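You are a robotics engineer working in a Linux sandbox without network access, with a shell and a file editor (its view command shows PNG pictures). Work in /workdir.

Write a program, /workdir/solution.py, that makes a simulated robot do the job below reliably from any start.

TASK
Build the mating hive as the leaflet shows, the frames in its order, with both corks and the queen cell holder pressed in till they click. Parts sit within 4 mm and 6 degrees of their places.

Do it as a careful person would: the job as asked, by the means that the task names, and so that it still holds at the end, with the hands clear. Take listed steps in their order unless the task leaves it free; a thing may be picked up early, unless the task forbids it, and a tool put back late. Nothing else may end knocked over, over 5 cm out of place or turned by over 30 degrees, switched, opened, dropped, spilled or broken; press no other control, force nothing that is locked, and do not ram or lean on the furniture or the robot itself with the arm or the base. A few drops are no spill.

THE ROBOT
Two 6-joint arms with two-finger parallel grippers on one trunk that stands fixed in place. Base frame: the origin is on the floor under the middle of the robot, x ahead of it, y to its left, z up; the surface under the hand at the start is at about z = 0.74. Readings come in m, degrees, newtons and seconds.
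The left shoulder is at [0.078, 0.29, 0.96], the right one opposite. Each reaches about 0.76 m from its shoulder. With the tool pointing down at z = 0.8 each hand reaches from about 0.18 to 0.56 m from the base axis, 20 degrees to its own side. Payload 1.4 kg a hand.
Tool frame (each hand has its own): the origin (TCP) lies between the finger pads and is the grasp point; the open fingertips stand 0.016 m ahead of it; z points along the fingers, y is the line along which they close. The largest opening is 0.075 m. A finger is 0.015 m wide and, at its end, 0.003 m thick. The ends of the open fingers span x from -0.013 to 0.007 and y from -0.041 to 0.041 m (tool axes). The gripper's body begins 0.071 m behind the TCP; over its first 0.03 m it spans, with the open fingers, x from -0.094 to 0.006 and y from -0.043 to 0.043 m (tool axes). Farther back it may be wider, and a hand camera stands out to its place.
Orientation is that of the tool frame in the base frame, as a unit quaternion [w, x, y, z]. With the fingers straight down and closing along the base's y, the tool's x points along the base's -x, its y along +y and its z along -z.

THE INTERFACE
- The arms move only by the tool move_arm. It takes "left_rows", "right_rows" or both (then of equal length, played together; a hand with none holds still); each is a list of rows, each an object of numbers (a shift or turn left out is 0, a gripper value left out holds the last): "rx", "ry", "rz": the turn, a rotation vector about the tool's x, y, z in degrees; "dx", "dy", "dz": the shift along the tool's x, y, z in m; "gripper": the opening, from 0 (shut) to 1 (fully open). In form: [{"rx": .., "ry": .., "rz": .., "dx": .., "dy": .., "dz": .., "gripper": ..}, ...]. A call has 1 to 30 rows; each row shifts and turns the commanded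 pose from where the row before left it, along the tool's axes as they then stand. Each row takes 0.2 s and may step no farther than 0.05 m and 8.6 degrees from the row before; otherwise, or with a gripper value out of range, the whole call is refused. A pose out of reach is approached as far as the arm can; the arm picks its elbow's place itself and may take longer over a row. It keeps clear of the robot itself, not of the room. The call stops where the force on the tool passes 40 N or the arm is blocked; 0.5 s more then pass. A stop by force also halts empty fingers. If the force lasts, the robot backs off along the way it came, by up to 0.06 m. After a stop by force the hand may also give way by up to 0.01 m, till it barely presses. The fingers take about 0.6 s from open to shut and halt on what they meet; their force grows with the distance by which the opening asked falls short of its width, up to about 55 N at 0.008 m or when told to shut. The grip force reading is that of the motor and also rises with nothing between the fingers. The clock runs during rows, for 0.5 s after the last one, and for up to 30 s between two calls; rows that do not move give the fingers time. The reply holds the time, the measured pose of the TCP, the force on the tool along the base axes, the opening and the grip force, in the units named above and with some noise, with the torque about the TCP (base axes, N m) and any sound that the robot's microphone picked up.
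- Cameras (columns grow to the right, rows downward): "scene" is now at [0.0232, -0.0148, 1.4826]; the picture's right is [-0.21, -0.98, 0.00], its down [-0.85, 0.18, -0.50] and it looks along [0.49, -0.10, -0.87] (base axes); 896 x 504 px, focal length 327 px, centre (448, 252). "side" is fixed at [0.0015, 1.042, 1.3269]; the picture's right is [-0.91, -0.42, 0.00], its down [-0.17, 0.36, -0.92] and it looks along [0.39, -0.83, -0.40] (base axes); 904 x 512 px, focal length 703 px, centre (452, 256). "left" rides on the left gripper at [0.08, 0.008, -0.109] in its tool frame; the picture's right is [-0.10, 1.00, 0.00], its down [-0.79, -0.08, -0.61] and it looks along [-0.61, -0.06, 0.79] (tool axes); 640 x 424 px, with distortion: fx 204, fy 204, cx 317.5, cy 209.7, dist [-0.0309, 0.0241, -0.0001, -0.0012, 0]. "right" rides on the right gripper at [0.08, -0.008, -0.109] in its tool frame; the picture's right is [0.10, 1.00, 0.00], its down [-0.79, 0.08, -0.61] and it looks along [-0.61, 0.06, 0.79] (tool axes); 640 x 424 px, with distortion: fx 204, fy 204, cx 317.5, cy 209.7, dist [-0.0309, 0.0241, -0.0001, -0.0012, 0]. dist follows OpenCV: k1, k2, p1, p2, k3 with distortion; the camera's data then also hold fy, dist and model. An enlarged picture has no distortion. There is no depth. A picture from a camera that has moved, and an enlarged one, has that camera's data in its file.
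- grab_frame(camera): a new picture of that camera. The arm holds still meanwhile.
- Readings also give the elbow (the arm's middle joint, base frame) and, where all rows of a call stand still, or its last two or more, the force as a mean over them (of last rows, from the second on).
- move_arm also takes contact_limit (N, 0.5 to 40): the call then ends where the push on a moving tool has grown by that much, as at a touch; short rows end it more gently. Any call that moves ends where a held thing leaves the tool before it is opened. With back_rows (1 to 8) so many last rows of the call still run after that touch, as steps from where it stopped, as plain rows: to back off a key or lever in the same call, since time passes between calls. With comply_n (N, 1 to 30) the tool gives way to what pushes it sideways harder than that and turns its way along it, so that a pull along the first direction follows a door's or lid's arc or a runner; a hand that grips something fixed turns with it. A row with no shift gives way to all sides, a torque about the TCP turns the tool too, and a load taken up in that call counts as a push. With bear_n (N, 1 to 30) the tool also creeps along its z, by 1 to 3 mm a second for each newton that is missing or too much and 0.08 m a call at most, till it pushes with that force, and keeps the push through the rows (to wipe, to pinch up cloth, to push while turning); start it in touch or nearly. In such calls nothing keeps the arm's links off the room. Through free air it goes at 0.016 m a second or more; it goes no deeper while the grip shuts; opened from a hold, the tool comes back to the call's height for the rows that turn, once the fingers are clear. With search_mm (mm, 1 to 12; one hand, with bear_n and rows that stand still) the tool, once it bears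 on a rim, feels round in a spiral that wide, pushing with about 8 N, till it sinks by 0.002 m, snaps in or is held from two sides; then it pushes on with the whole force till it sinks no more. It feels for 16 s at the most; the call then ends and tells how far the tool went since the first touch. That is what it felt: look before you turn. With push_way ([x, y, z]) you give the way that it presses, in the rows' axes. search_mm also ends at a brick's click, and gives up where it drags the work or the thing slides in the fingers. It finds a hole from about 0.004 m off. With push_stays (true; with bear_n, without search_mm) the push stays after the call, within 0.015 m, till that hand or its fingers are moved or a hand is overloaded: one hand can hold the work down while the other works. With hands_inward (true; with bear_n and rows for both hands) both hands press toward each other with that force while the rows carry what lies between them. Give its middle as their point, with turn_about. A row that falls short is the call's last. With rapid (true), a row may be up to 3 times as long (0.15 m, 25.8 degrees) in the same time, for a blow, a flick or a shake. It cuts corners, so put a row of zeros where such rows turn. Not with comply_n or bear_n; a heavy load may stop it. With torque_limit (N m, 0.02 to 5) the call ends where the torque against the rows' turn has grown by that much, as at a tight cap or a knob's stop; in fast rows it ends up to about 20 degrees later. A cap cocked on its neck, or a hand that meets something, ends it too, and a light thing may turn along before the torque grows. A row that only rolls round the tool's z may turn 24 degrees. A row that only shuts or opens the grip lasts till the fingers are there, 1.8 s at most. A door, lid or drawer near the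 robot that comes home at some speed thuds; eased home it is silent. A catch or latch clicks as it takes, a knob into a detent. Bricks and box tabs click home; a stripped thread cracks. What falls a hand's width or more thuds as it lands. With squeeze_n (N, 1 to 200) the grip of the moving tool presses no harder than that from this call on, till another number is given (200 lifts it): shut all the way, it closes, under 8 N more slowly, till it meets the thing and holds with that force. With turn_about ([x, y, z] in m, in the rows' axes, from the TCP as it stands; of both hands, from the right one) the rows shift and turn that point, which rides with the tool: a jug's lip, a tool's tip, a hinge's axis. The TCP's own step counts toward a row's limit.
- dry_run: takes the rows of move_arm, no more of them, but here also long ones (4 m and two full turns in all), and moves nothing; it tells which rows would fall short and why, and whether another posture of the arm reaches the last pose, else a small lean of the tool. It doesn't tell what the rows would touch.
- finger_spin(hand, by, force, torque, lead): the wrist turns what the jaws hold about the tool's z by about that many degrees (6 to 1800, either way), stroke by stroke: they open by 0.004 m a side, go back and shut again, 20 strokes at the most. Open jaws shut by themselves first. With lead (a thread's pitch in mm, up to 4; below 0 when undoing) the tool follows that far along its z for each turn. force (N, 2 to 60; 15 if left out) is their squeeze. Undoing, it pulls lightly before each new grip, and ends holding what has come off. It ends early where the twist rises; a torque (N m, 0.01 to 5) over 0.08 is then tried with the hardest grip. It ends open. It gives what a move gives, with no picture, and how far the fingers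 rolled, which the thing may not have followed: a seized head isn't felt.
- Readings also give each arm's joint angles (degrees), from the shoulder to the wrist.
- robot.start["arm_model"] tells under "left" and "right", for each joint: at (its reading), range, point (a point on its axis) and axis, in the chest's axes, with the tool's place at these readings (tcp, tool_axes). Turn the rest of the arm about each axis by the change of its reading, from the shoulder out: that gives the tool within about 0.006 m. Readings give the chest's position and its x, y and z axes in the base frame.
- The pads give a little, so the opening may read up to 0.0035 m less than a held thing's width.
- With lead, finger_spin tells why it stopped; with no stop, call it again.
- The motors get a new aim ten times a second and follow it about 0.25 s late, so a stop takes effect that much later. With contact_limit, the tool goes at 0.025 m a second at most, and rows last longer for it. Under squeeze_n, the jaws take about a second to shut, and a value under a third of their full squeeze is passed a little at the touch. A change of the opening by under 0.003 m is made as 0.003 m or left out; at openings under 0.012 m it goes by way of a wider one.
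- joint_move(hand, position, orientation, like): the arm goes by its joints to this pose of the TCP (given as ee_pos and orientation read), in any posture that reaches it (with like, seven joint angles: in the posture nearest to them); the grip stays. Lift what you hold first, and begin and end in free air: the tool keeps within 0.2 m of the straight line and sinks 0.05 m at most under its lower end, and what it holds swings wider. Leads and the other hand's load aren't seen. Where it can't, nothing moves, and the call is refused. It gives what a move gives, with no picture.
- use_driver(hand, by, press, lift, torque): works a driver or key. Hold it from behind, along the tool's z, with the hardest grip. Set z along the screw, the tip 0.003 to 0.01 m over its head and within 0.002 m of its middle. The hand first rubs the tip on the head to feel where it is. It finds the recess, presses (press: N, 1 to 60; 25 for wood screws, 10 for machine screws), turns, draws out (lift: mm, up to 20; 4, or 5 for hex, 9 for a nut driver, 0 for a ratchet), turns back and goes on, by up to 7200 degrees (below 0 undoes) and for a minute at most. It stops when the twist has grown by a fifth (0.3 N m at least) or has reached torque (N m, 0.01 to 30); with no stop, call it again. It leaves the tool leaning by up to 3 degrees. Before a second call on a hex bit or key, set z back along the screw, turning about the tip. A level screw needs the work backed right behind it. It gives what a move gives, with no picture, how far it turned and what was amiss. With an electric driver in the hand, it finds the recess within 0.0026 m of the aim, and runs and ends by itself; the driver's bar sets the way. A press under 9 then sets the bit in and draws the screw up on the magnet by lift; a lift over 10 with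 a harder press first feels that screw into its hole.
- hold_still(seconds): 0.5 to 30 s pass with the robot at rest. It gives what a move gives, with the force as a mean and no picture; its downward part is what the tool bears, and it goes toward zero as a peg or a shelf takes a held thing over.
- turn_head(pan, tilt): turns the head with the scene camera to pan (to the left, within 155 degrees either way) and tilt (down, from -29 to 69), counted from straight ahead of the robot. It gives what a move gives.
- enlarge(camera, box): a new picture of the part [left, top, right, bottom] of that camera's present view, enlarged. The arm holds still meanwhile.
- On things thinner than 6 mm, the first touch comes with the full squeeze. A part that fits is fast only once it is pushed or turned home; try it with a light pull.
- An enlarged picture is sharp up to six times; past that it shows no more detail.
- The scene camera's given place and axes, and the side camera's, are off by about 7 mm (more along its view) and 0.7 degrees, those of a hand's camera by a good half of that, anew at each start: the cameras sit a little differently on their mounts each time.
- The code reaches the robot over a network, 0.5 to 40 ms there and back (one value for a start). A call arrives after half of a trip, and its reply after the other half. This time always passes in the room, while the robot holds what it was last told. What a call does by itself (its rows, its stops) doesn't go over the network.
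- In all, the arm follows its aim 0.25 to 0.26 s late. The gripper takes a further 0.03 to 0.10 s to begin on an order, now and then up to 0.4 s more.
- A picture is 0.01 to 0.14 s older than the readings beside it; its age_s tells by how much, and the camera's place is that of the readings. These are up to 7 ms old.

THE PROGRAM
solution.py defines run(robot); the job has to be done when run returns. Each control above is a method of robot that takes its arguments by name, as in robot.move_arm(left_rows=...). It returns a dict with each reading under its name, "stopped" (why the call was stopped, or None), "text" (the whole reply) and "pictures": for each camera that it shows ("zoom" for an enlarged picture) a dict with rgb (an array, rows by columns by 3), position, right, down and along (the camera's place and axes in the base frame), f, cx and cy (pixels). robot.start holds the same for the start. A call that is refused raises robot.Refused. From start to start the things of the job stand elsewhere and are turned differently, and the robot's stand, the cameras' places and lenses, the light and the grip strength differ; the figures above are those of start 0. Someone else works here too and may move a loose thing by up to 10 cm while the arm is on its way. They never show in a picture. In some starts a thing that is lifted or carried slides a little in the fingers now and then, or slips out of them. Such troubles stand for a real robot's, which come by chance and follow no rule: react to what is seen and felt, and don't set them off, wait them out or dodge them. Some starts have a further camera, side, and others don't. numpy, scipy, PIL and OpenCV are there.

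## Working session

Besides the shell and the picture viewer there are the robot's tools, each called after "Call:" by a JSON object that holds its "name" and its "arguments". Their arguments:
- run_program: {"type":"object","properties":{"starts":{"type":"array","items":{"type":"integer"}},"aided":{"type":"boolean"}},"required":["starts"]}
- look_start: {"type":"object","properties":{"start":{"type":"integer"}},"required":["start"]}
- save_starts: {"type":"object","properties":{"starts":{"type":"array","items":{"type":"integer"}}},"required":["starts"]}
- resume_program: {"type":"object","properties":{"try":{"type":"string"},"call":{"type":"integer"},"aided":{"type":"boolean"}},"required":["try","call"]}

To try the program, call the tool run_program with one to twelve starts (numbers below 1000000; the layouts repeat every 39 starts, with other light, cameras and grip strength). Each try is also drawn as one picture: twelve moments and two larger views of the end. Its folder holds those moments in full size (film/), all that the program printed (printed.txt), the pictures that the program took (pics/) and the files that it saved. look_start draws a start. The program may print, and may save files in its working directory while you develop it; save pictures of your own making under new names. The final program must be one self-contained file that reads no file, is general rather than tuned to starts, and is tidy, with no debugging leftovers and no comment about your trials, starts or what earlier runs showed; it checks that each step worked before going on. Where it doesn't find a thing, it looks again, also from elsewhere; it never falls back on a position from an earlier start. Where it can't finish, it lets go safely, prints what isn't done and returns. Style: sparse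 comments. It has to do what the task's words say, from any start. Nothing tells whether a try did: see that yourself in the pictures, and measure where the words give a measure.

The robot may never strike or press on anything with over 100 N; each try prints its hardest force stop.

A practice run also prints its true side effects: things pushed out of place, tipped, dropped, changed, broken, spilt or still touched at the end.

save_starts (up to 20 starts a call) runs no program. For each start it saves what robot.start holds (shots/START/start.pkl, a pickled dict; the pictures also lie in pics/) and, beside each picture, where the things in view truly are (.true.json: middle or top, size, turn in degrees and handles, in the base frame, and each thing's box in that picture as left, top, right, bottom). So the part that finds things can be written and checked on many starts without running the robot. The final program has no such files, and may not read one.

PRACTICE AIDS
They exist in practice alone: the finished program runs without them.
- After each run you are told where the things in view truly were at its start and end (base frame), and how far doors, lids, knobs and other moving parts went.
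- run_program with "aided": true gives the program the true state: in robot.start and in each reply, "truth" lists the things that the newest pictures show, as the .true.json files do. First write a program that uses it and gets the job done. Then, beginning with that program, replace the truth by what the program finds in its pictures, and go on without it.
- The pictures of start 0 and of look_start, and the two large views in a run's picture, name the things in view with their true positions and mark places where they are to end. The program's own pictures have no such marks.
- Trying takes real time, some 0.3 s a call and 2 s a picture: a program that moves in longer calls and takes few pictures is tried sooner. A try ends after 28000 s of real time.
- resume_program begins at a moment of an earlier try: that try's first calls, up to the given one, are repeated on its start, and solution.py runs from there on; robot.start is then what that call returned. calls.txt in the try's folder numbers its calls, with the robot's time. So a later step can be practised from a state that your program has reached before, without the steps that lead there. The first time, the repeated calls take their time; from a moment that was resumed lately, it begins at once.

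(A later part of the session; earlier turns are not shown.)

View /workdir/runs/002_start0/film.png

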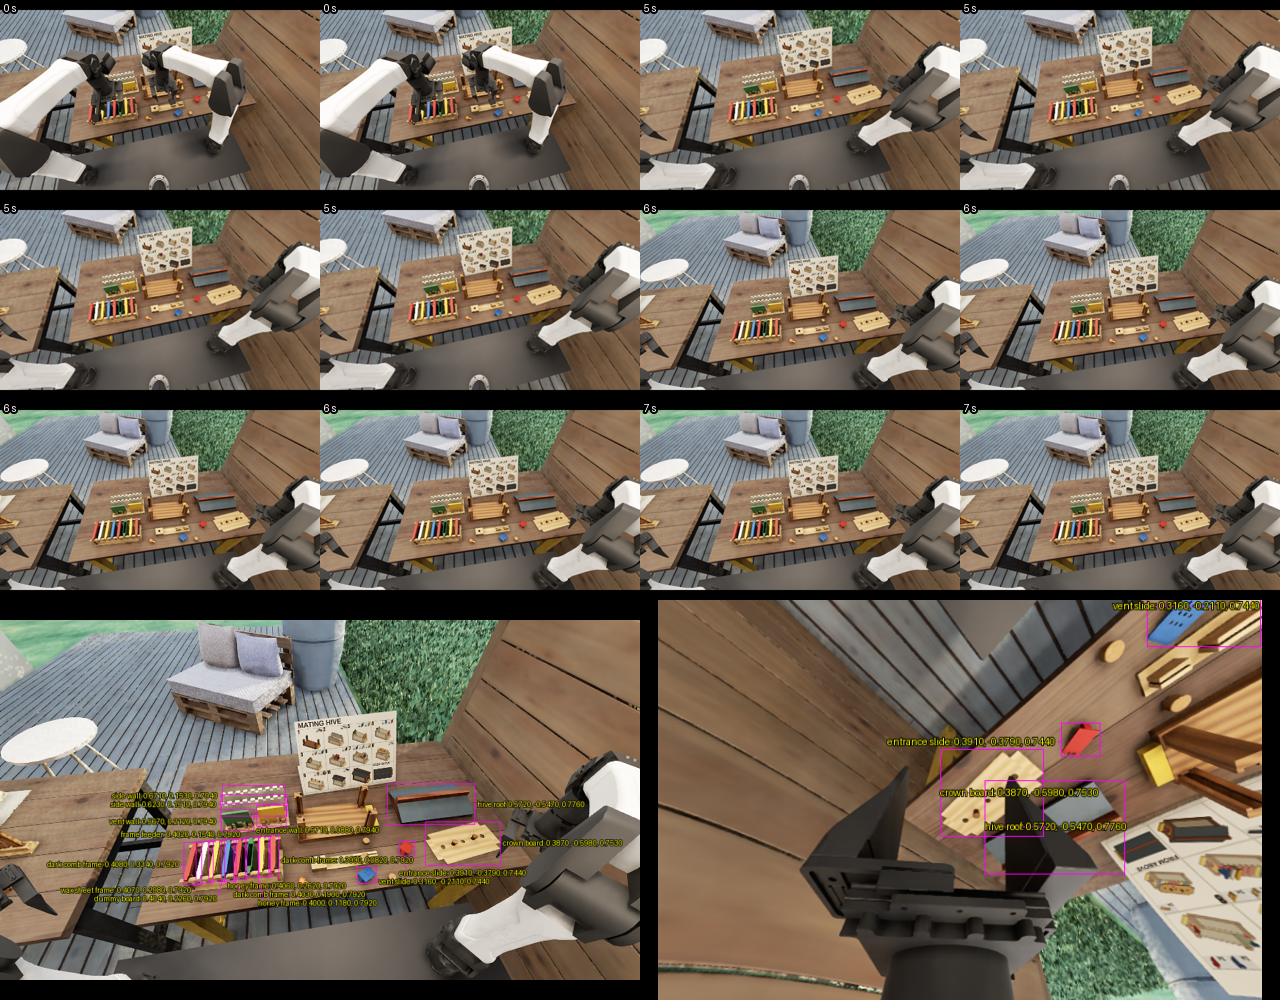

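View /workdir/runs/002_start0/pics/006_zoom.png

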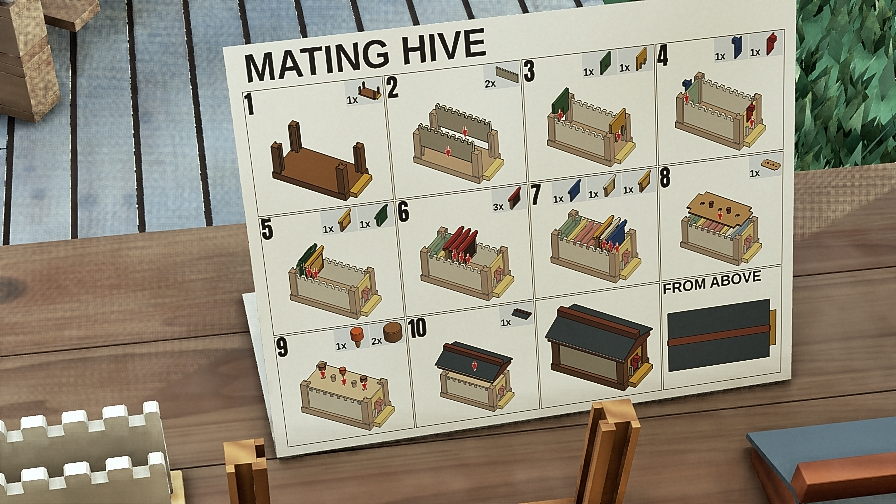

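```bash
cd /workdir; cat > mont.py <<'EOF'
import sys
from PIL import Image
def mont(paths,cols=2,out='v/m.png',scale=1.0):
    ims=[Image.open(p).convert('RGB') if isinstance(p,str) else (Image.fromarray(p) if not hasattr(p,'size') or isinstance(p.size,int) else p) for p in paths]
    if scale!=1: ims=[im.resize((int(im.width*scale),int(im.height*scale)),Image.LANCZOS) for im in ims]
    W=max(i.width for i in ims);H=max(i.height for i in ims)
    rows=(len(ims)+cols-1)//cols
    m=Image.new('RGB',(W*cols,H*rows))
    for i,im in enumerate(ims): m.paste(im,((i%cols)*W,(i//cols)*H))
    m.save(out)
if __name__=='__main__':
    mont(sys.argv[4:],int(sys.argv[2]),sys.argv[1],float(sys.argv[3]))
EOF
python3 mont.py v/m.png 2 1 runs/002_start0/pics/0{07,08,09,10}_zoom.png;  python3 mont.py v/m2.png 2 1 runs/002_start0/pics/0{11,12,13,14,15}_zoom.png
```

```text
(no output)
```

View /workdir/v/m.png

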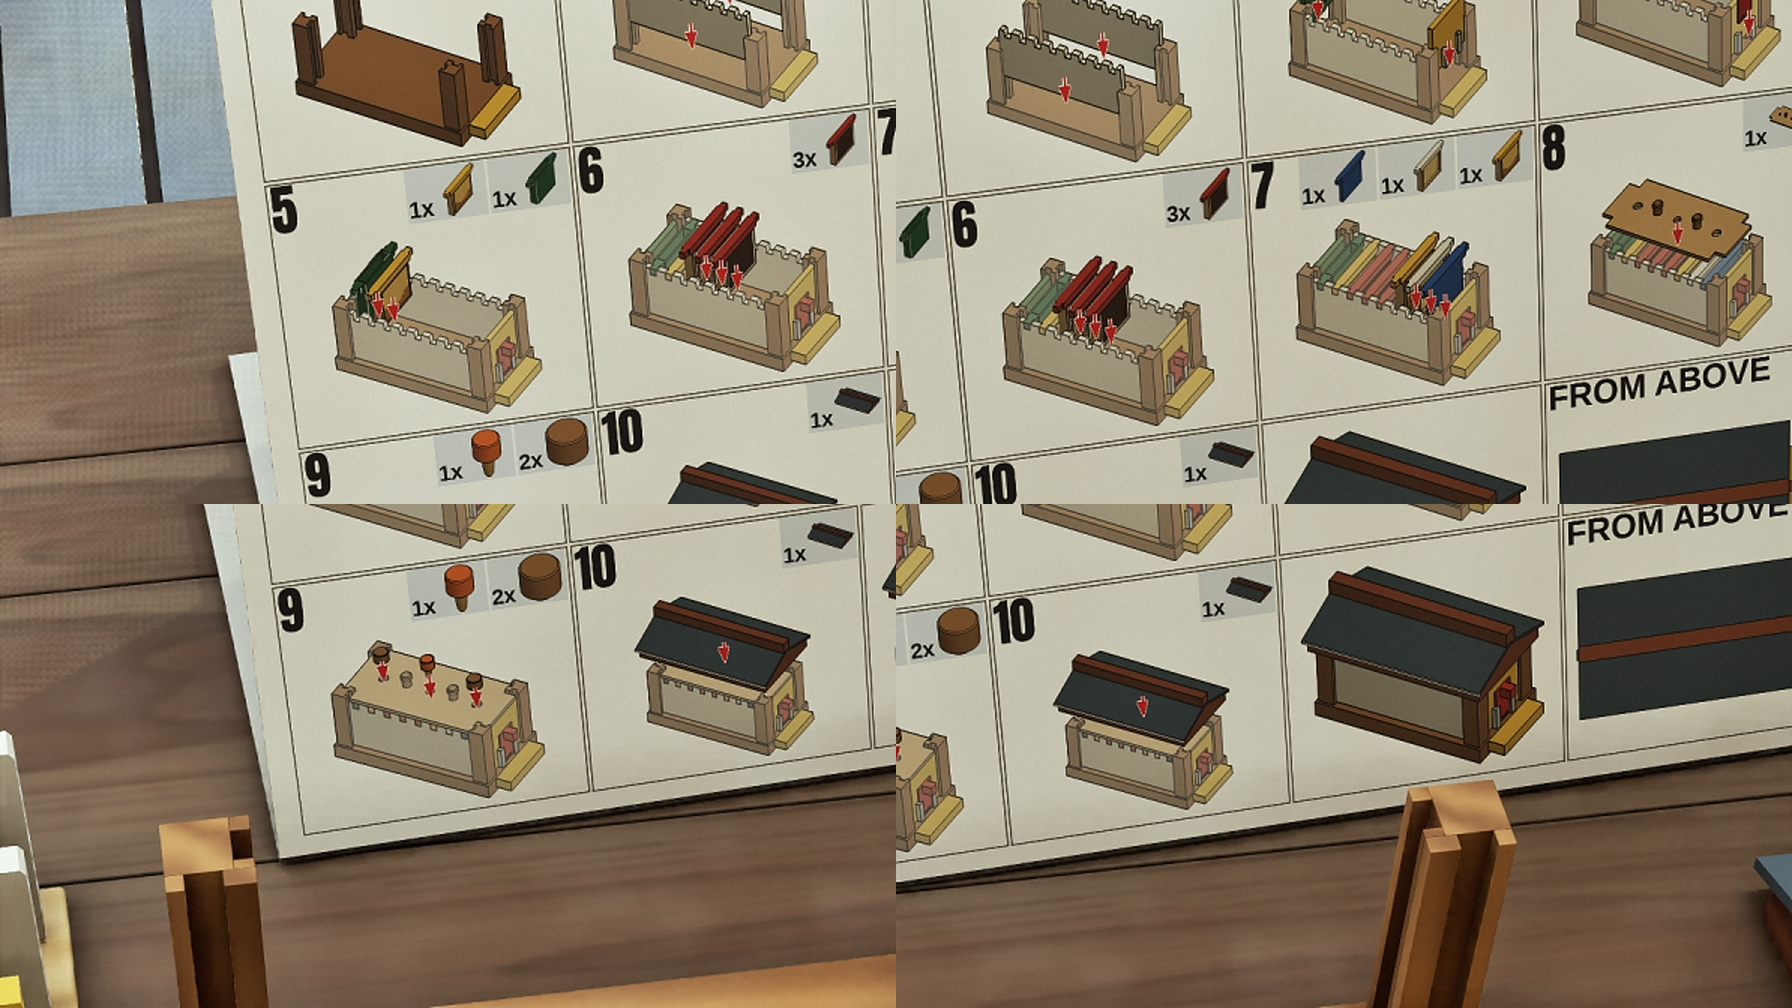

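View /workdir/v/m2.png

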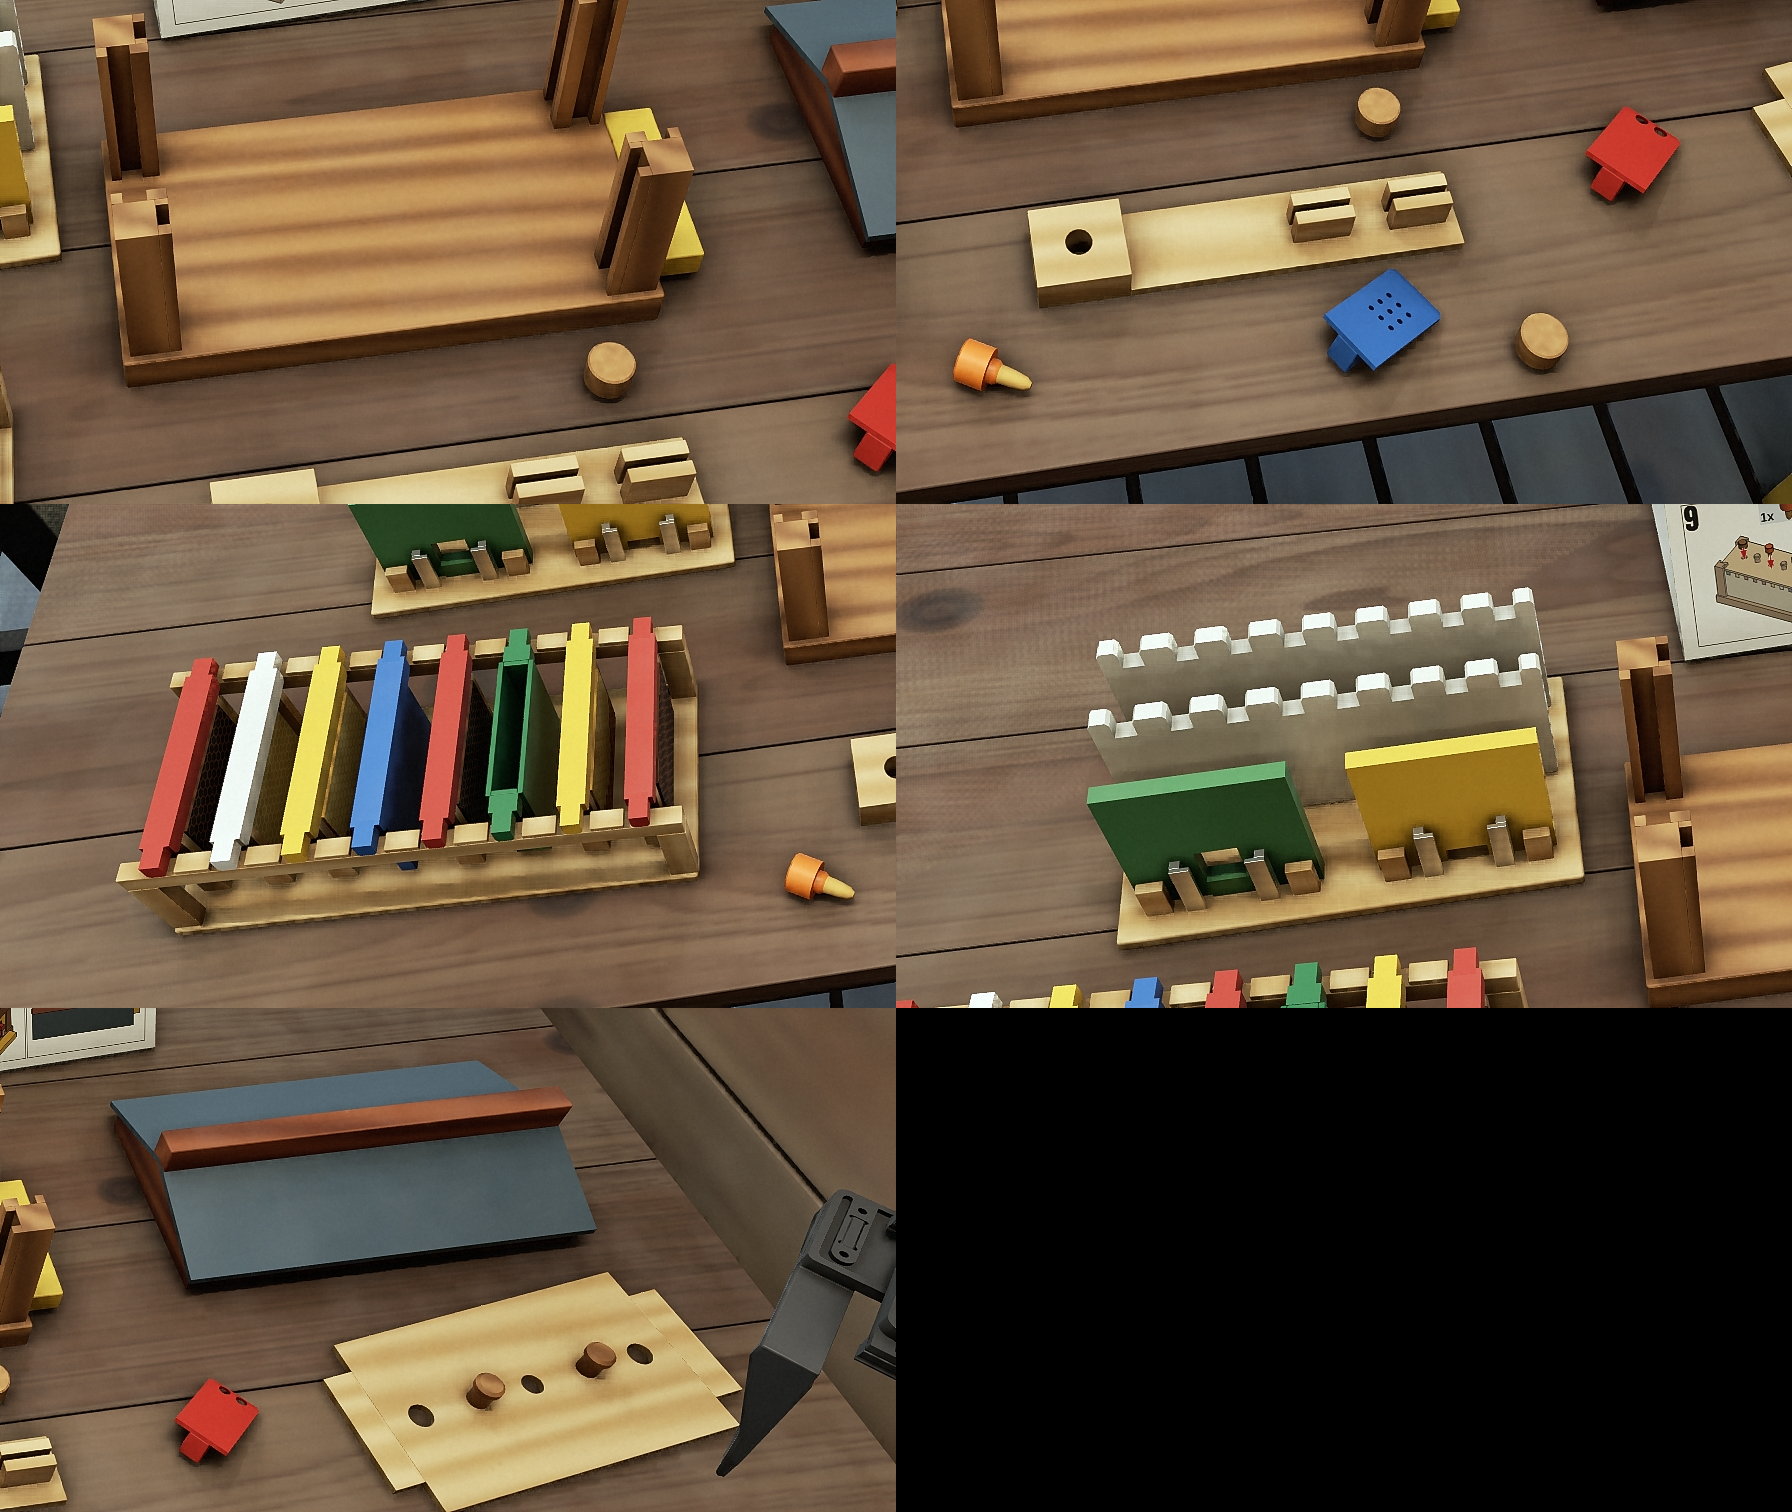

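```bash
cd /workdir; python3 -c "
import json,glob
for s in range(20):
    T={}
    for f in glob.glob(f'shots/{s}/pics/*.true.json'):
        for t in json.load(open(f))['things']:
            T[(t['name'],tuple(t['centre']))]=t
    o=[]
    for n in ['entrance slide','vent slide','frame feeder','crown board','hive roof','entrance wall','dummy board']:
        for k,t in T.items():
            if k[0]==n: o.append('%s %s y%d t%d'%(n[:1]+n.split()[1][:2],' '.join('%.0f'%(1000*x) for x in t['centre']),t['yaw'],t['tilt']))
    print(s,len(T),len(glob.glob(f'shots/{s}/pics/*.true.json')),' | '.join(o))
    names=set(k[0] for k in T)
print(names)
"
```

```text
0 16 4 esl 391 -379 744 y-140 t68 | vsl 316 -211 744 y-149 t68 | ffe 402 154 792 y-92 t0 | cbo 387 -598 753 y98 t0 | hro 572 -547 776 y-90 t0 | ewa 571 88 794 y-88 t0 | dbo 404 226 792 y-92 t0
1 16 4 esl 215 -97 744 y-80 t68 | vsl 330 -117 751 y43 t90 | ffe 286 299 780 y-80 t0 | cbo 252 -548 753 y-81 t0 | hro 534 -577 776 y-30 t0 | ewa 413 32 794 y-89 t0 | dbo 290 140 792 y-90 t0
2 16 4 esl 256 -14 744 y-124 t68 | vsl 268 -244 744 y-86 t68 | ffe 347 142 792 y-88 t0 | cbo 363 -475 753 y-105 t0 | hro 637 -534 776 y-43 t0 | ewa 492 120 794 y-97 t0 | dbo 345 214 792 y-88 t0
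3 16 4 esl 331 -93 744 y82 t68 | vsl 205 -252 744 y-3 t68 | ffe 264 148 792 y-95 t0 | cbo 298 -483 753 y-90 t0 | hro 536 -485 776 y-174 t0 | ewa 402 119 794 y-99 t0 | dbo 270 220 792 y-95 t0
4 16 4 esl 304 -155 758 y140 t101 | vsl 262 -222 759 y23 t90 | ffe 256 39 792 y-90 t0 | cbo 250 -569 753 y-89 t0 | hro 614 -581 776 y-22 t0 | ewa 385 25 794 y-103 t0 | dbo 257 111 792 y-90 t0
5 16 4 esl 366 -405 744 y178 t68 | vsl 268 -361 744 y-78 t68 | ffe 243 -43 780 y-9 t0 | cbo 384 -614 753 y-80 t0 | hro 649 -726 776 y48 t0 | ewa 514 -45 794 y-85 t0 | dbo 350 93 792 y-87 t0
6 16 4 esl 400 -387 744 y164 t68 | vsl 370 -210 744 y-179 t68 | ffe 432 97 792 y-84 t0 | cbo 423 -566 753 y-82 t0 | hro 638 -573 776 y-92 t0 | ewa 556 59 794 y-102 t0 | dbo 424 168 792 y-84 t0
7 16 4 esl 406 -85 755 y-103 t98 | vsl 648 -137 744 y-80 t68 | ffe 317 96 792 y-88 t0 | cbo 343 -492 753 y-94 t0 | hro 557 -518 776 y-95 t0 | ewa 509 89 794 y-95 t0 | dbo 315 168 792 y-88 t0
8 16 4 esl 212 -118 744 y-175 t68 | vsl 567 -167 744 y68 t68 | ffe 243 -7 780 y-89 t0 | cbo 286 -506 753 y-76 t0 | hro 506 -492 776 y-78 t0 | ewa 457 102 794 y-82 t0 | dbo 251 209 792 y-89 t0
9 16 4 esl 385 -355 744 y115 t68 | vsl 345 -17 744 y-148 t68 | ffe 451 76 792 y-90 t0 | cbo 490 -553 753 y-76 t0 | hro 697 -564 776 y-86 t0 | ewa 583 29 794 y-81 t0 | dbo 451 148 792 y-90 t0
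10 16 4 esl 407 -370 744 y2 t68 | vsl 408 -188 747 y136 t78 | ffe 527 286 780 y84 t0 | cbo 357 -577 753 y-92 t0 | hro 538 -575 776 y-90 t0 | ewa 503 41 794 y-79 t0 | dbo 360 156 792 y-91 t0
11 16 4 esl 278 35 751 y-101 t90 | vsl 286 -240 744 y93 t68 | ffe 191 212 780 y2 t0 | cbo 291 -453 753 y-73 t0 | hro 506 -448 776 y86 t0 | ewa 439 181 794 y-92 t0 | dbo 301 251 792 y-94 t0
12 16 4 esl 336 -102 744 y-142 t68 | vsl 201 -231 744 y168 t68 | ffe 576 243 780 y0 t0 | cbo 288 -420 753 y-89 t0 | hro 464 -478 776 y-88 t0 | ewa 419 87 794 y-89 t0 | dbo 301 208 792 y-88 t0
13 16 4 esl 332 -248 751 y-86 t90 | vsl 213 -338 744 y159 t68 | ffe 302 72 792 y-92 t0 | cbo 250 -593 753 y-91 t0 | hro 461 -607 776 y-90 t0 | ewa 426 39 794 y-96 t0 | dbo 305 144 792 y-92 t0
14 16 4 esl 390 -330 744 y-143 t68 | vsl 263 -239 744 y-25 t68 | ffe 287 307 780 y-83 t0 | cbo 347 -549 753 y-75 t0 | hro 610 -565 776 y-69 t0 | ewa 512 34 794 y-77 t0 | dbo 319 138 792 y-87 t0
15 16 4 esl 236 -140 749 y150 t59 | vsl 561 -19 744 y132 t68 | ffe 243 46 780 y-97 t0 | cbo 303 -462 753 y-81 t0 | hro 562 -449 776 y-112 t0 | ewa 418 172 794 y-104 t0 | dbo 278 276 792 y-98 t0
16 16 4 esl 578 -206 744 y-72 t68 | vsl 309 -297 744 y150 t68 | ffe 239 383 780 y-33 t0 | cbo 293 -525 753 y-86 t0 | hro 562 -491 776 y-159 t0 | ewa 464 153 794 y-94 t0 | dbo 290 190 792 y-90 t0
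17 16 4 esl 652 -321 744 y-171 t68 | vsl 298 -163 744 y99 t68 | ffe 406 315 780 y118 t0 | cbo 364 -514 753 y-92 t0 | hro 569 -540 776 y-96 t0 | ewa 563 31 794 y-81 t0 | dbo 390 140 792 y-90 t0
18 16 4 esl 234 -283 744 y70 t68 | vsl 257 -118 747 y-54 t78 | ffe 340 369 780 y91 t0 | cbo 312 -481 753 y91 t0 | hro 502 -508 776 y-82 t0 | ewa 385 156 794 y-101 t0 | dbo 260 196 792 y-88 t0
19 16 4 esl 209 -194 744 y-28 t68 | vsl 319 -424 744 y-40 t68 | ffe 198 -67 780 y0 t0 | cbo 355 -637 753 y-99 t0 | hro 583 -615 776 y-69 t0 | ewa 425 45 794 y-91 t0 | dbo 295 113 792 y-86 t0
{'vent slide', 'vent wall', 'wax sheet frame', 'hive roof', 'entrance wall', 'side wall', 'entrance slide', 'dummy board', 'honey frame', 'crown board', 'dark comb frame', 'frame feeder'}
```

```bash
cd /workdir; python3 -c "
import pickle
for s in range(20):
    r=pickle.load(open(f'shots/{s}/start.pkl','rb'))
    c=r['pictures']
    print(s,r['left_ee_pos'],r['right_ee_pos'],r['head pan, tilt'],r['chest position'],c['scene']['f'],c['left']['f'],c['right']['f'],c['left']['cx'],c['left']['dist'][:2],c['side']['position'],c['side']['f'])
"
```

```text
0 [0.3009, 0.1453, 1.0082] [0.3174, -0.1084, 0.9741] [-12.1, 59.9] [0.0001, -0.0001, 0.9599] 327.1 204.0 204.0 317.5 [-0.0309  0.0241] [0.0015 1.042  1.3269] 703.4
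1 [0.2954, 0.1567, 0.9742] [0.3013, -0.146, 0.974] [-11.8, 64.5] [-0.0002, 0.0001, 0.96] 352.8 204.0 204.0 317.5 [-0.0309  0.0241] [0.1353 0.6863 1.2937] 607.4
2 [0.3609, 0.2705, 0.9739] [0.2701, -0.0477, 0.974] [-15.3, 62.4] [0.0, 0.0, 0.96] 383.4 204.0 204.0 317.5 [-0.0309  0.0241] [1.0307 0.579  1.2979] 703.4
3 [0.2976, 0.2618, 0.9743] [0.2655, -0.0679, 0.974] [-18.4, 64.9] [-0.0001, -0.0001, 0.9601] 328.1 204.0 204.0 317.5 [-0.0309  0.0241] [0.9587 0.5255 1.3241] 703.4
4 [0.3076, 0.1334, 1.0131] [0.2911, -0.1633, 1.0013] [4.4, 54.0] [-0.0, 0.0, 0.9598] 302.2 204.0 204.0 317.5 [-0.0309  0.0241] [0.8173 0.6731 1.2086] 703.4
5 [0.2672, 0.0609, 0.9987] [0.3191, -0.2325, 0.9741] [-19.6, 61.1] [-0.0001, -0.0001, 0.9598] 407.9 204.0 204.0 317.5 [-0.0309  0.0241] [0.8348 0.6098 1.1945] 703.4
6 [0.296, 0.1543, 1.0102] [0.2632, -0.0768, 1.0158] [-4.6, 56.9] [0.0001, -0.0, 0.9599] 340.3 204.0 204.0 317.5 [-0.0309  0.0241] [0.6863 0.7253 1.1744] 703.4
7 [0.2971, 0.1537, 0.9742] [0.2594, -0.0878, 1.0155] [-14.7, 61.9] [0.0001, 0.0002, 0.9602] 417.5 204.0 204.0 317.5 [-0.0309  0.0241] [0.1422 0.67   1.3124] 657.1
8 [0.3193, 0.232, 0.9741] [0.2668, -0.0633, 0.9741] [-18.7, 65.9] [0.0001, 0.0001, 0.9599] 408.0 204.0 204.0 317.5 [-0.0309  0.0241] [0.9129 0.5878 1.1969] 697.6
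9 [0.3459, 0.1891, 0.9741] [0.2594, -0.0844, 1.0027] [-0.8, 57.4] [-0.0001, 0.0, 0.9599] 401.5 204.0 204.0 317.5 [-0.0309  0.0241] [0.4722 0.7187 1.2199] 639.4
10 [0.3012, 0.143, 0.9742] [0.3117, -0.1191, 0.9975] [5.8, 50.1] [0.0, 0.0001, 0.9601] 315.4 204.0 204.0 317.5 [-0.0309  0.0241] [0.6857 0.6661 1.3159] 568.1
11 [0.3169, 0.3354, 0.9736] [0.271, -0.0338, 0.9744] [-10.5, 63.9] [-0.0, -0.0002, 0.9599] 413.5 204.0 204.0 317.5 [-0.0309  0.0241] [1.1207 0.478  1.1744] 703.4
12 [0.2245, 0.4964, 0.9732] [0.2885, -0.4191, 0.9727] [-20.3, 59.7] [-0.0, 0.0001, 0.9598] 357.5 204.0 204.0 317.5 [-0.0309  0.0241] [0.6061 0.8647 1.2443] 703.4
13 [0.2548, 0.0982, 1.0069] [0.3117, -0.1188, 0.9741] [-13.6, 63.5] [0.0, 0.0001, 0.96] 362.1 204.0 204.0 317.5 [-0.0309  0.0241] [ 0.6925 -0.1217  2.205 ] 703.4
14 [0.3091, 0.1263, 0.9742] [0.3208, -0.0939, 0.9743] [-7.7, 62.3] [-0.0002, -0.0001, 0.96] 307.2 204.0 204.0 317.5 [-0.0309  0.0241] [ 0.0084 -0.2183  1.8476] 701.9
15 [0.3115, 0.2427, 0.9738] [0.2724, -0.0205, 0.9747] [-9.2, 64.4] [0.0003, -0.0, 0.9599] 300.7 204.0 204.0 317.5 [-0.0309  0.0241] [0.189  0.7975 1.2857] 641.8
16 [0.3377, 0.2065, 0.9738] [0.266, -0.0666, 0.9739] [11.7, 56.9] [0.0002, 0.0, 0.96] 334.2 204.0 204.0 317.5 [-0.0309  0.0241] [0.9459 0.7304 1.1668] 703.4
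17 [0.3181, 0.1054, 0.9741] [0.2967, -0.1534, 0.9741] [2.8, 59.2] [-0.0001, -0.0, 0.96] 374.8 204.0 204.0 317.5 [-0.0309  0.0241] [0.2851 0.7426 1.2476] 568.4
18 [0.3223, 0.2272, 0.9739] [0.2698, -0.0397, 0.9742] [-10.3, 64.9] [-0.0, -0.0, 0.9601] 399.7 204.0 204.0 317.5 [-0.0309  0.0241] [0.954  0.5826 1.1438] 703.4
19 [0.3127, 0.1178, 0.9744] [0.3139, -0.1145, 0.9738] [-14.2, 63.9] [-0.0002, -0.0001, 0.96] 357.4 204.0 204.0 317.5 [-0.0309  0.0241] [0.2143 1.0214 1.4447] 703.4
```

```bash
cd /workdir; python3 -c "
import pickle,numpy as np
from scipy.spatial.transform import Rotation as Rot
np.set_printoptions(precision=4,suppress=True)
for s in (0,1,5,12):
  r=pickle.load(open(f'shots/{s}/start.pkl','rb'))
  for h in ('left','right'):
    m=r['arm_model'][h]
    P=np.array(m['point']);A=np.array(m['axis']);tcp=np.array(m['tcp']);R=np.array(m['tool_axes']).T
    q0=np.array([0,0,0,90,90,90,0.])
    dq=np.radians(q0-m['at'])
    for j in range(7):
        if j==2: continue
        Q=Rot.from_rotvec(A[j]/np.linalg.norm(A[j])*dq[j]).as_matrix()
        P[j+1:]=(P[j+1:]-P[j])@Q.T+P[j];A[j+1:]=A[j+1:]@Q.T;tcp=Q@(tcp-P[j])+P[j];R=Q@R
    if s==0: print(P,A,R,sep='\n')
    print(s,h,P[3],P[4],P[5],P[6],tcp)
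"
```

```text
[[ 0.06    0.3    -0.0409]
 [ 0.08    0.3    -0.    ]
 [ 0.08    0.3    -0.    ]
 [ 0.08    0.2999  0.264 ]
 [ 0.325   0.2999  0.324 ]
 [ 0.3645  0.3     0.25  ]
 [ 0.325   0.3001  0.2147]]
[[ 0.      0.     -1.    ]
 [-0.      1.      0.    ]
 [ 0.      0.      0.    ]
 [-0.      1.      0.    ]
 [-0.      1.      0.    ]
 [ 1.      0.     -0.    ]
 [ 0.0001 -0.      1.    ]]
[[-1.     -0.     -0.0001]
 [-0.      1.      0.    ]
 [ 0.0001  0.     -1.    ]]
0 left [0.08   0.2999 0.264 ] [0.325  0.2999 0.324 ] [0.3645 0.3    0.25  ] [0.325  0.3001 0.2147] [0.281  0.3    0.0838]
[[ 0.06   -0.3    -0.0409]
 [ 0.08   -0.2999  0.    ]
 [ 0.08   -0.2999  0.    ]
 [ 0.08   -0.3     0.264 ]
 [ 0.325  -0.3     0.324 ]
 [ 0.3645 -0.3     0.25  ]
 [ 0.325  -0.3001  0.2147]]
[[ 0.      0.      1.    ]
 [ 0.0001  1.      0.    ]
 [ 0.      0.      0.    ]
 [ 0.0001  1.      0.    ]
 [ 0.0001  1.      0.    ]
 [-1.      0.0001  0.0001]
 [-0.0001 -0.     -1.    ]]
[[-1.     -0.     -0.0001]
 [-0.      1.     -0.    ]
 [ 0.0001 -0.0001 -1.    ]]
0 right [ 0.08  -0.3    0.264] [ 0.325 -0.3    0.324] [ 0.3645 -0.3     0.25  ] [ 0.325  -0.3001  0.2147] [ 0.281  -0.3     0.0837]
1 left [0.08  0.3   0.264] [0.325 0.3   0.324] [0.3645 0.3    0.25  ] [0.3251 0.3    0.2147] [0.2811 0.3    0.0837]
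1 right [ 0.0801 -0.3     0.264 ] [ 0.325 -0.3    0.324] [ 0.3645 -0.3     0.25  ] [ 0.325  -0.2999  0.2147] [ 0.281  -0.3     0.0837]
5 left [0.08  0.3   0.264] [0.3251 0.3    0.324 ] [0.3645 0.3    0.25  ] [0.325  0.3    0.2147] [0.2809 0.2999 0.0837]
5 right [ 0.08  -0.3    0.264] [ 0.325 -0.3    0.324] [ 0.3645 -0.3     0.25  ] [ 0.325  -0.3     0.2147] [ 0.281  -0.3     0.0837]
12 left [0.08  0.3   0.264] [0.325 0.3   0.324] [0.3645 0.3    0.25  ] [0.325  0.3    0.2147] [0.281  0.3    0.0837]
12 right [ 0.08  -0.3    0.264] [ 0.325 -0.3    0.324] [ 0.3645 -0.3     0.25  ] [ 0.325  -0.3     0.2147] [ 0.281  -0.3     0.0837]
```

```bash
mkdir -p /workdir/src; cd /workdir; cat > src/a_kin.py <<'EOF'
"""Builds the mating hive: finds the parts by fitting their shapes to the pictures and sets them in by sight and feel."""
import itertools

import cv2
import numpy as np
from scipy import ndimage
from scipy.spatial.transform import Rotation, Slerp

MM = 1e-3
X, Y, Z = np.eye(3)
HANDS = ('left', 'right')
OTHER = {'left': 'right', 'right': 'left'}
SIDE = {'left': 1.0, 'right': -1.0}


# ---------------------------------------------------------------- poses

def unit(v):
    v = np.asarray(v, float)
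    return v / max(np.linalg.norm(v), 1e-12)


def rot(vec):
    return cv2.Rodrigues(np.asarray(vec, float).reshape(3, 1))[0]


def rotvec(R):
    return Rotation.from_matrix(R[:3, :3]).as_rotvec()


def pose(p=(0, 0, 0), R=None):
    T = np.eye(4)
    T[:3, 3] = p
    if R is not None:
        T[:3, :3] = R[:3, :3]
    return T


def at(x=0.0, y=0.0, z=0.0):
    """A shift given in millimetres."""
    return pose((x * MM, y * MM, z * MM))


def turn(axis, degrees):
    return pose(R=rot(unit(axis) * np.radians(degrees)))


def inv(T):
    return pose(-T[:3, :3].T @ T[:3, 3], T[:3, :3].T)


def carry(T, pts):
    return np.asarray(pts) @ T[:3, :3].T + T[:3, 3]


def shifted(T, d):
    return pose(T[:3, 3] + d, T)


def yaw_of(T):
    return np.degrees(np.arctan2(T[1, 0], T[0, 0]))


def gap(A, B):
    """Distance (m) and angle (degrees) between two poses."""
    c = (np.sum(A[:3, :3] * B[:3, :3]) - 1) / 2
    return np.linalg.norm(A[:3, 3] - B[:3, 3]), np.degrees(np.arccos(np.clip(c, -1, 1)))


def blend(A, B, s):
    return pose(A[:3, 3] * (1 - s) + B[:3, 3] * s, A[:3, :3] @ rot(s * rotvec(inv(A) @ B)))


def tool_pose(p, z, y):
    z = unit(z)
    y = unit(y - z * np.dot(y, z))
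    return pose(p, np.column_stack([np.cross(y, z), y, z]))


# ---------------------------------------------------------------- arms

UPPER, FORE, BEND, LINK = 0.264, 0.25224, np.radians(13.76), 0.074
WRIST = np.array([0.044, 0.0, 0.1663])
SHOULDER_Z = 0.96
Q_LOW = np.array([-148.0, -88, 2, -88, 2, -118])
Q_HIGH = np.array([173.0, 118, 175, 88, 178, 118])


def arm_base(hand):
    return np.array([0.06, 0.3 * SIDE[hand], SHOULDER_Z])


def arm_chain(hand, q):
    """Tool poses and the joints' points and axes for joint angles q (n by 6, degrees)."""
    a = np.radians(np.atleast_2d(q))
    m = SIDE[hand]
    az = -m * a[:, 0]
    e = np.stack([np.cos(az), np.sin(az), 0 * az], 1)
    s = np.stack([-np.sin(az), np.cos(az), 0 * az], 1)

    def lean(t):
        return e * np.sin(t)[:, None] + Z * np.cos(t)[:, None]

    shoulder = arm_base(hand) + 0.02 * e
    elbow = shoulder + UPPER * lean(a[:, 1])
    pitch = elbow + FORE * lean(a[:, 1] + a[:, 2] - BEND)
    link = lean(a[:, 1] + a[:, 2] + a[:, 3])
    wrist = pitch + LINK * link
    swing = (m * (a[:, 4] - np.pi / 2))[:, None]
    z = link * np.cos(swing) + s * np.sin(swing)
    y0 = s * np.cos(swing) - link * np.sin(swing)
    x0 = np.cross(y0, z)
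    roll = (-m * a[:, 5])[:, None]
    x = x0 * np.cos(roll) + y0 * np.sin(roll)
    T = np.tile(np.eye(4), (len(a), 1, 1))
    T[:, :3, 0], T[:, :3, 1], T[:, :3, 2] = x, np.cross(z, x), z
    T[:, :3, 3] = wrist + T[:, :3, :3] @ WRIST
    points = np.stack([arm_base(hand) + 0 * e, shoulder, elbow, pitch, wrist, wrist], 1)
    axes = np.stack([-m * Z + 0 * e, s, s, s, -m * x0, -m * z], 1)
    return T, points, axes


def arm_solve(hand, T):
    """Joint angles for tool poses T (n by 4 by 4), and the room left to the limits in degrees (below 0: out of reach)."""
    T = np.asarray(T).reshape(-1, 4, 4)
    m = SIDE[hand]
    w = T[:, :3, 3] - T[:, :3, :3] @ WRIST - arm_base(hand)
    az = np.arctan2(w[:, 1], w[:, 0])
    e = np.stack([np.cos(az), np.sin(az), 0 * az], 1)
    s = np.stack([-np.sin(az), np.cos(az), 0 * az], 1)
    z = T[:, :3, 2]
    swing = np.arcsin(np.clip(np.sum(z * s, 1), -1, 1))
    total = np.arctan2(np.sum(z * e, 1), z[:, 2]) % (2 * np.pi)
    link = e * np.sin(total)[:, None] + Z * np.cos(total)[:, None]
    r = np.hypot(w[:, 0], w[:, 1]) - 0.02 - LINK * np.sin(total)
    h = w[:, 2] - LINK * np.cos(total)
    span = np.hypot(r, h)
    bend = np.arccos(np.clip((span ** 2 - UPPER ** 2 - FORE ** 2) / (2 * UPPER * FORE), -1, 1))
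    q2 = np.arctan2(r, h) - np.arctan2(FORE * np.sin(bend), UPPER + FORE * np.cos(bend))
    y0 = s * np.cos(swing)[:, None] - link * np.sin(swing)[:, None]
    x = T[:, :3, 0]
    roll = np.arctan2(np.sum(x * y0, 1), np.sum(x * np.cross(y0, z), 1))
    q = np.degrees(np.stack([-m * az, q2, bend + BEND, total - q2 - bend - BEND, m * swing + np.pi / 2, -m * roll], 1))
    room = np.minimum(q - Q_LOW, Q_HIGH - q).min(1)
    return q, np.minimum(room, (UPPER + FORE - span) * 1000)
EOF
cat > t_kin.py <<'EOF'
import pickle,sys
exec(open('src/a_kin.py').read())
np.set_printoptions(precision=4,suppress=True)
for s in (0,1,5,12):
    r=pickle.load(open(f'shots/{s}/start.pkl','rb'))
    for h in HANDS:
        m=r['arm_model'][h]
        q=np.array(m['at'])[[0,1,3,4,5,6]]
        T,P,A=arm_chain(h,q)
        print(T[0,:3,3]-m['tcp']-0.96*Z,np.abs(T[0,:3,:3]-np.array(m['tool_axes']).T).max(),np.abs(A[0]-np.array(m['axis'])[[0,1,3,4,5,6]]).max(),arm_solve(h,T)[0][0]-q,arm_solve(h,T)[1])
rng=np.random.default_rng(0)
q=rng.uniform(Q_LOW,Q_HIGH,(1000,6));q[:,2]=rng.uniform(15,150,1000);q[:,1]=rng.uniform(0,60,1000)
for h in HANDS:
    T=arm_chain(h,q)[0];print((np.abs(arm_solve(h,T)[0]-q).max(1)<1e-3).mean())
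EOF
python3 t_kin.py
```

```text
[-0.      0.     -0.0001] 6.025713946183702e-05 5.1909454640841624e-05 [-0. -0. -0.  0.  0. -0.] [5.]
[-0.0001 -0.      0.    ] 0.00015313436849402422 9.209784636710072e-05 [ 0. -0.  0. -0.  0.  0.] [11.14]
[-0.0001  0.      0.    ] 8.530359674378471e-05 7.986062148779283e-05 [ 0. -0.  0. -0.  0.  0.] [12.87]
[ 0. -0.  0.] 8.336783786561629e-05 7.307805377740513e-05 [ 0.  0. -0.  0.  0. -0.] [12.94]
[ 0.0001  0.     -0.    ] 0.0001321891198781339 0.00011823388386301547 [ 0.  0. -0.  0.  0.  0.] [6.29]
[ 0. -0.  0.] 9.891732179463783e-05 0.00011122204459625834 [ 0.  0. -0.  0.  0.  0.] [13.56]
[0. 0. 0.] 3.432191154669178e-05 2.706507544236736e-05 [-0. -0. -0.  0.  0. -0.] [14.25]
[ 0.  0. -0.] 0.00010868227561331833 5.462568398117984e-05 [-0. -0.  0.  0.  0. -0.] [14.12]
0.963
0.963
```

```bash
cd /workdir; cat > x_common.py <<'EOF'
np.set_printoptions(precision=4,suppress=True,linewidth=200)
import pickle
def readT(r,h):
    q=r[h+'_orientation']
    return pose(r[h+'_ee_pos'],Rotation.from_quat([q[1],q[2],q[3],q[0]]).as_matrix())
def to_rows(Ts):
    out=[]
    for A,B in zip(Ts[:-1],Ts[1:]):
        D=inv(A)@B; a=np.degrees(rotvec(D)); d=D[:3,3]
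        out.append(dict(dx=float(d[0]),dy=float(d[1]),dz=float(d[2]),rx=float(a[0]),ry=float(a[1]),rz=float(a[2])))
    return out
def line(A,B,step=0.04,ang=8):
    d,a=gap(A,B); n=int(max(1,np.ceil(d/step),np.ceil(a/ang)))
    return [blend(A,B,s) for s in np.linspace(0,1,n+1)]
def jline(h,A,B):
    qa,qb=arm_solve(h,[A,B])[0]
    for n in range(1,100):
        Ts=arm_chain(h,np.linspace(qa,qb,n+1))[0]
        if all(gap(a,b)[0]<0.045 and gap(a,b)[1]<8.2 for a,b in zip(Ts[:-1],Ts[1:])): return list(Ts)
class Bot:
    def __init__(s,robot): s.robot=robot; s.r=robot.start; s.log=[]
    def T(s,h): return readT(s.r,h)
    def play(s,h,Ts,**kw):
        rows=to_rows(Ts)
        for i in range(0,len(rows),30):
            s.r=s.robot.move_arm(**{h+'_rows':rows[i:i+30]},**kw)
            if s.r['stopped']: print('STOP',s.r['stopped']);break
        D=s.T(h)[:3,3]-Ts[-1][:3,3]
        print(h,'err mm',(D*1000).round(1),'deg',np.degrees(rotvec(s.T(h)@inv(Ts[-1]))).round(2),'F',s.r[h+'_contact_force'],'t',s.r['clock'])
    def go(s,h,T): s.play(h,jline(h,s.T(h),T))
    def lin(s,h,T,**kw): s.play(h,line(s.T(h),T),**kw)
    def grab(s,cam):
        c=s.robot.grab_frame(camera=cam); s.r=c; return c['pictures'][cam]
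    def zoom(s,cam,c,P,k):
        u,v=proj(c,P); H,W=c['rgb'].shape[:2]; w,hh=W/k/2,H/k/2
        u=np.clip(u,w,W-w);v=np.clip(v,hh,H-hh)
        z=s.robot.enlarge(camera=cam,box=[int(u-w),int(v-hh),int(u+w),int(v+hh)])
        return z['pictures']['zoom']
def proj(c,P):
    d=np.array(P)-c['position']
    return np.array([c['cx']+c['f']*(d@c['right'])/(d@c['along']),c['cy']+c['f']*(d@c['down'])/(d@c['along'])])
def down(p,yaw=0,tilt=0,side=0):
    return pose(p,(turn(Z,yaw)@turn(Y,-tilt)@turn(X,side)@turn(Y,180))[:3,:3])
def view(h,P,dist,yaw=0,tilt=0,side=0):
    T=down((0,0,0),yaw,tilt,side)
    off=np.array([0.08,0.008*SIDE[h],-0.109])+dist*np.array([-np.sin(0.24),0,np.cos(0.24)])
    return pose(np.array(P)-T[:3,:3]@off,T)
EOF
cat > x1.py <<'EOF'
VIEWS=[('right',(0.455,-0.285,0.84),0.19,0,10,0,(3,6)),
('right',(0.51,-0.17,0.78),0.30,20,15,0,(1.5,)),
('right',(0.46,-0.28,0.78),0.24,-50,25,0,(2,)),
('right',(0.46,-0.05,0.80),0.22,70,25,0,(2,4)),
('right',(0.316,-0.211,0.745),0.17,0,0,0,(3,)),
('right',(0.316,-0.211,0.745),0.20,30,50,0,(4,)),
('right',(0.391,-0.379,0.745),0.17,0,0,0,(3,)),
('right',(0.391,-0.379,0.745),0.22,-50,45,0,(4,)),
('right',(0.32,-0.04,0.745),0.18,60,10,0,(5,)),
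('right',(0.37,-0.15,0.745),0.22,10,10,0,(2,)),
('right',(0.387,-0.58,0.745),0.25,-20,10,0,(1.5,4)),
('right',(0.572,-0.42,0.78),0.25,-30,45,0,(2,)),
('left',(0.57,0.09,0.77),0.27,-10,25,0,(2,6)),
('left',(0.57,0.21,0.77),0.27,-10,25,0,(2,6)),
('left',(0.62,0.15,0.84),0.19,-10,30,0,(2,5)),
('left',(0.40,0.15,0.83),0.19,0,0,0,(1.5,)),
('left',(0.35,0.15,0.82),0.19,0,10,0,(4,)),
('left',(0.408,0.334,0.80),0.25,-80,35,0,(2,)),
]
PARK={'left':down((0.22,0.52,1.0),50),'right':down((0.2,-0.5,1.0),-50)}
def run(robot):
    b=Bot(robot)
    for h in HANDS: b.go(h,PARK[h])
    b.r=robot.turn_head(pan=-8,tilt=52)
    c=b.grab('scene'); sd=b.grab('side')
    for P in ((0.51,-0.17,0.78),(0.6,0.15,0.79),(0.4,0.3,0.79),(0.4,0.12,0.79),(0.35,-0.18,0.75),(0.57,-0.5,0.78),(0.39,-0.55,0.75)):
        b.zoom('side',sd,P,4.5)
    last=None
    for h,P,d,yaw,tilt,side,ks in VIEWS:
        if last and last!=h: b.go(last,PARK[last])
        last=h
        T=view(h,P,d,yaw,tilt,side)
        A=b.T(h)
        if A[2,3]<0.92: b.lin(h,shifted(A,Z*(0.92-A[2,3])))
        b.go(h,shifted(T,Z*max(0,0.92-T[2,3])))
        if T[2,3]<0.92: b.lin(h,T)
        c=b.grab(h)
        for k in ks: b.zoom(h,c,P,k)
    h='left'
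    b.lin(h,shifted(b.T(h),Z*0.06))
    b.go(h,down((0.35,0.2,0.95)))
    for i in range(3):
        b.r=robot.move_arm(left_rows=[dict(dx=0)]);print('zero',b.r['left_ee_pos'],b.r['left_contact_force'])
    for ax in ('dx','dy','dz'):
        for d in (0.001,0.001,0.001,0.001,0.001,0.001,-0.001,-0.001,-0.001,-0.001,-0.001,-0.001):
            b.r=robot.move_arm(left_rows=[{ax:d}]);print(ax,d,b.r['left_ee_pos'],b.r['left_orientation'],b.r['left_contact_force'])
    for g in (0.5,0.2,0):
        b.r=robot.move_arm(left_rows=[dict(gripper=g)]);print(g,b.r['left_gripper_width'],b.r['left_grasp_force'],b.r['clock'])
        b.grab('left')
EOF
cat src/a_kin.py x_common.py x1.py > solution.py; python3 -c "
exec(open('solution.py').read())
for h,P,d,yaw,tilt,side,ks in VIEWS:
    T=view(h,P,d,yaw,tilt,side); print(h,T[:3,3],arm_solve(h,[T,shifted(T,Z*max(0,0.92-T[2,3]))])[1])
for h in HANDS: print(arm_solve(h,PARK[h]))
"
```

```text
right [ 0.4762 -0.277   0.9205] [25.1087 25.1087]
right [ 0.4708 -0.1758  0.9584] [22.9255 22.9255]
right [ 0.4458 -0.2506  0.9022] [38.9593 35.129 ]
right [ 0.4459 -0.0652  0.9066] [40.4623 37.6216]
right [ 0.3556 -0.203   0.8011] [47.8771 23.046 ]
right [ 0.2735 -0.2263  0.8247] [-1.7741 17.1233]
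right [ 0.4306 -0.371   0.8011] [38.9246 15.7682]
right [ 0.3621 -0.3322  0.8386] [30.4303 41.8609]
right [ 0.3257 -0.0142  0.8163] [49.307  28.3866]
right [ 0.3776 -0.1405  0.8529] [45.7344 31.5015]
right [ 0.3869 -0.5715  0.8804] [31.8129 23.4387]
right [ 0.5066 -0.373   0.8892] [61.0034 64.9751]
left [0.5189 0.0909 0.9156] [37.6594 36.6747]
left [0.5189 0.2109 0.9156] [44.5785 43.6405]
left [0.6111 0.1434 0.9229] [6.9279 6.9279]
left [0.4348 0.142  0.9056] [14.3108 11.0755]
left [0.3712 0.142  0.9005] [35.5837 31.3537]
left [0.3897 0.3916 0.9214] [9.6941 9.6941]
(array([[-53.4198,   9.7039,  89.4908,  80.8053,  90.    ,  -3.4198]]), array([7.1947]))
(array([[-54.2438,   3.5418,  96.3983,  80.0599,  90.    ,  -4.2438]]), array([7.9401]))
```

```bash
cd /workdir; sed -i "s/0.20,30,50,0,(4,)/0.20,30,42,0,(4,)/" x1.py; cat src/a_kin.py x_common.py x1.py > solution.py
```

```text
(no output)
```

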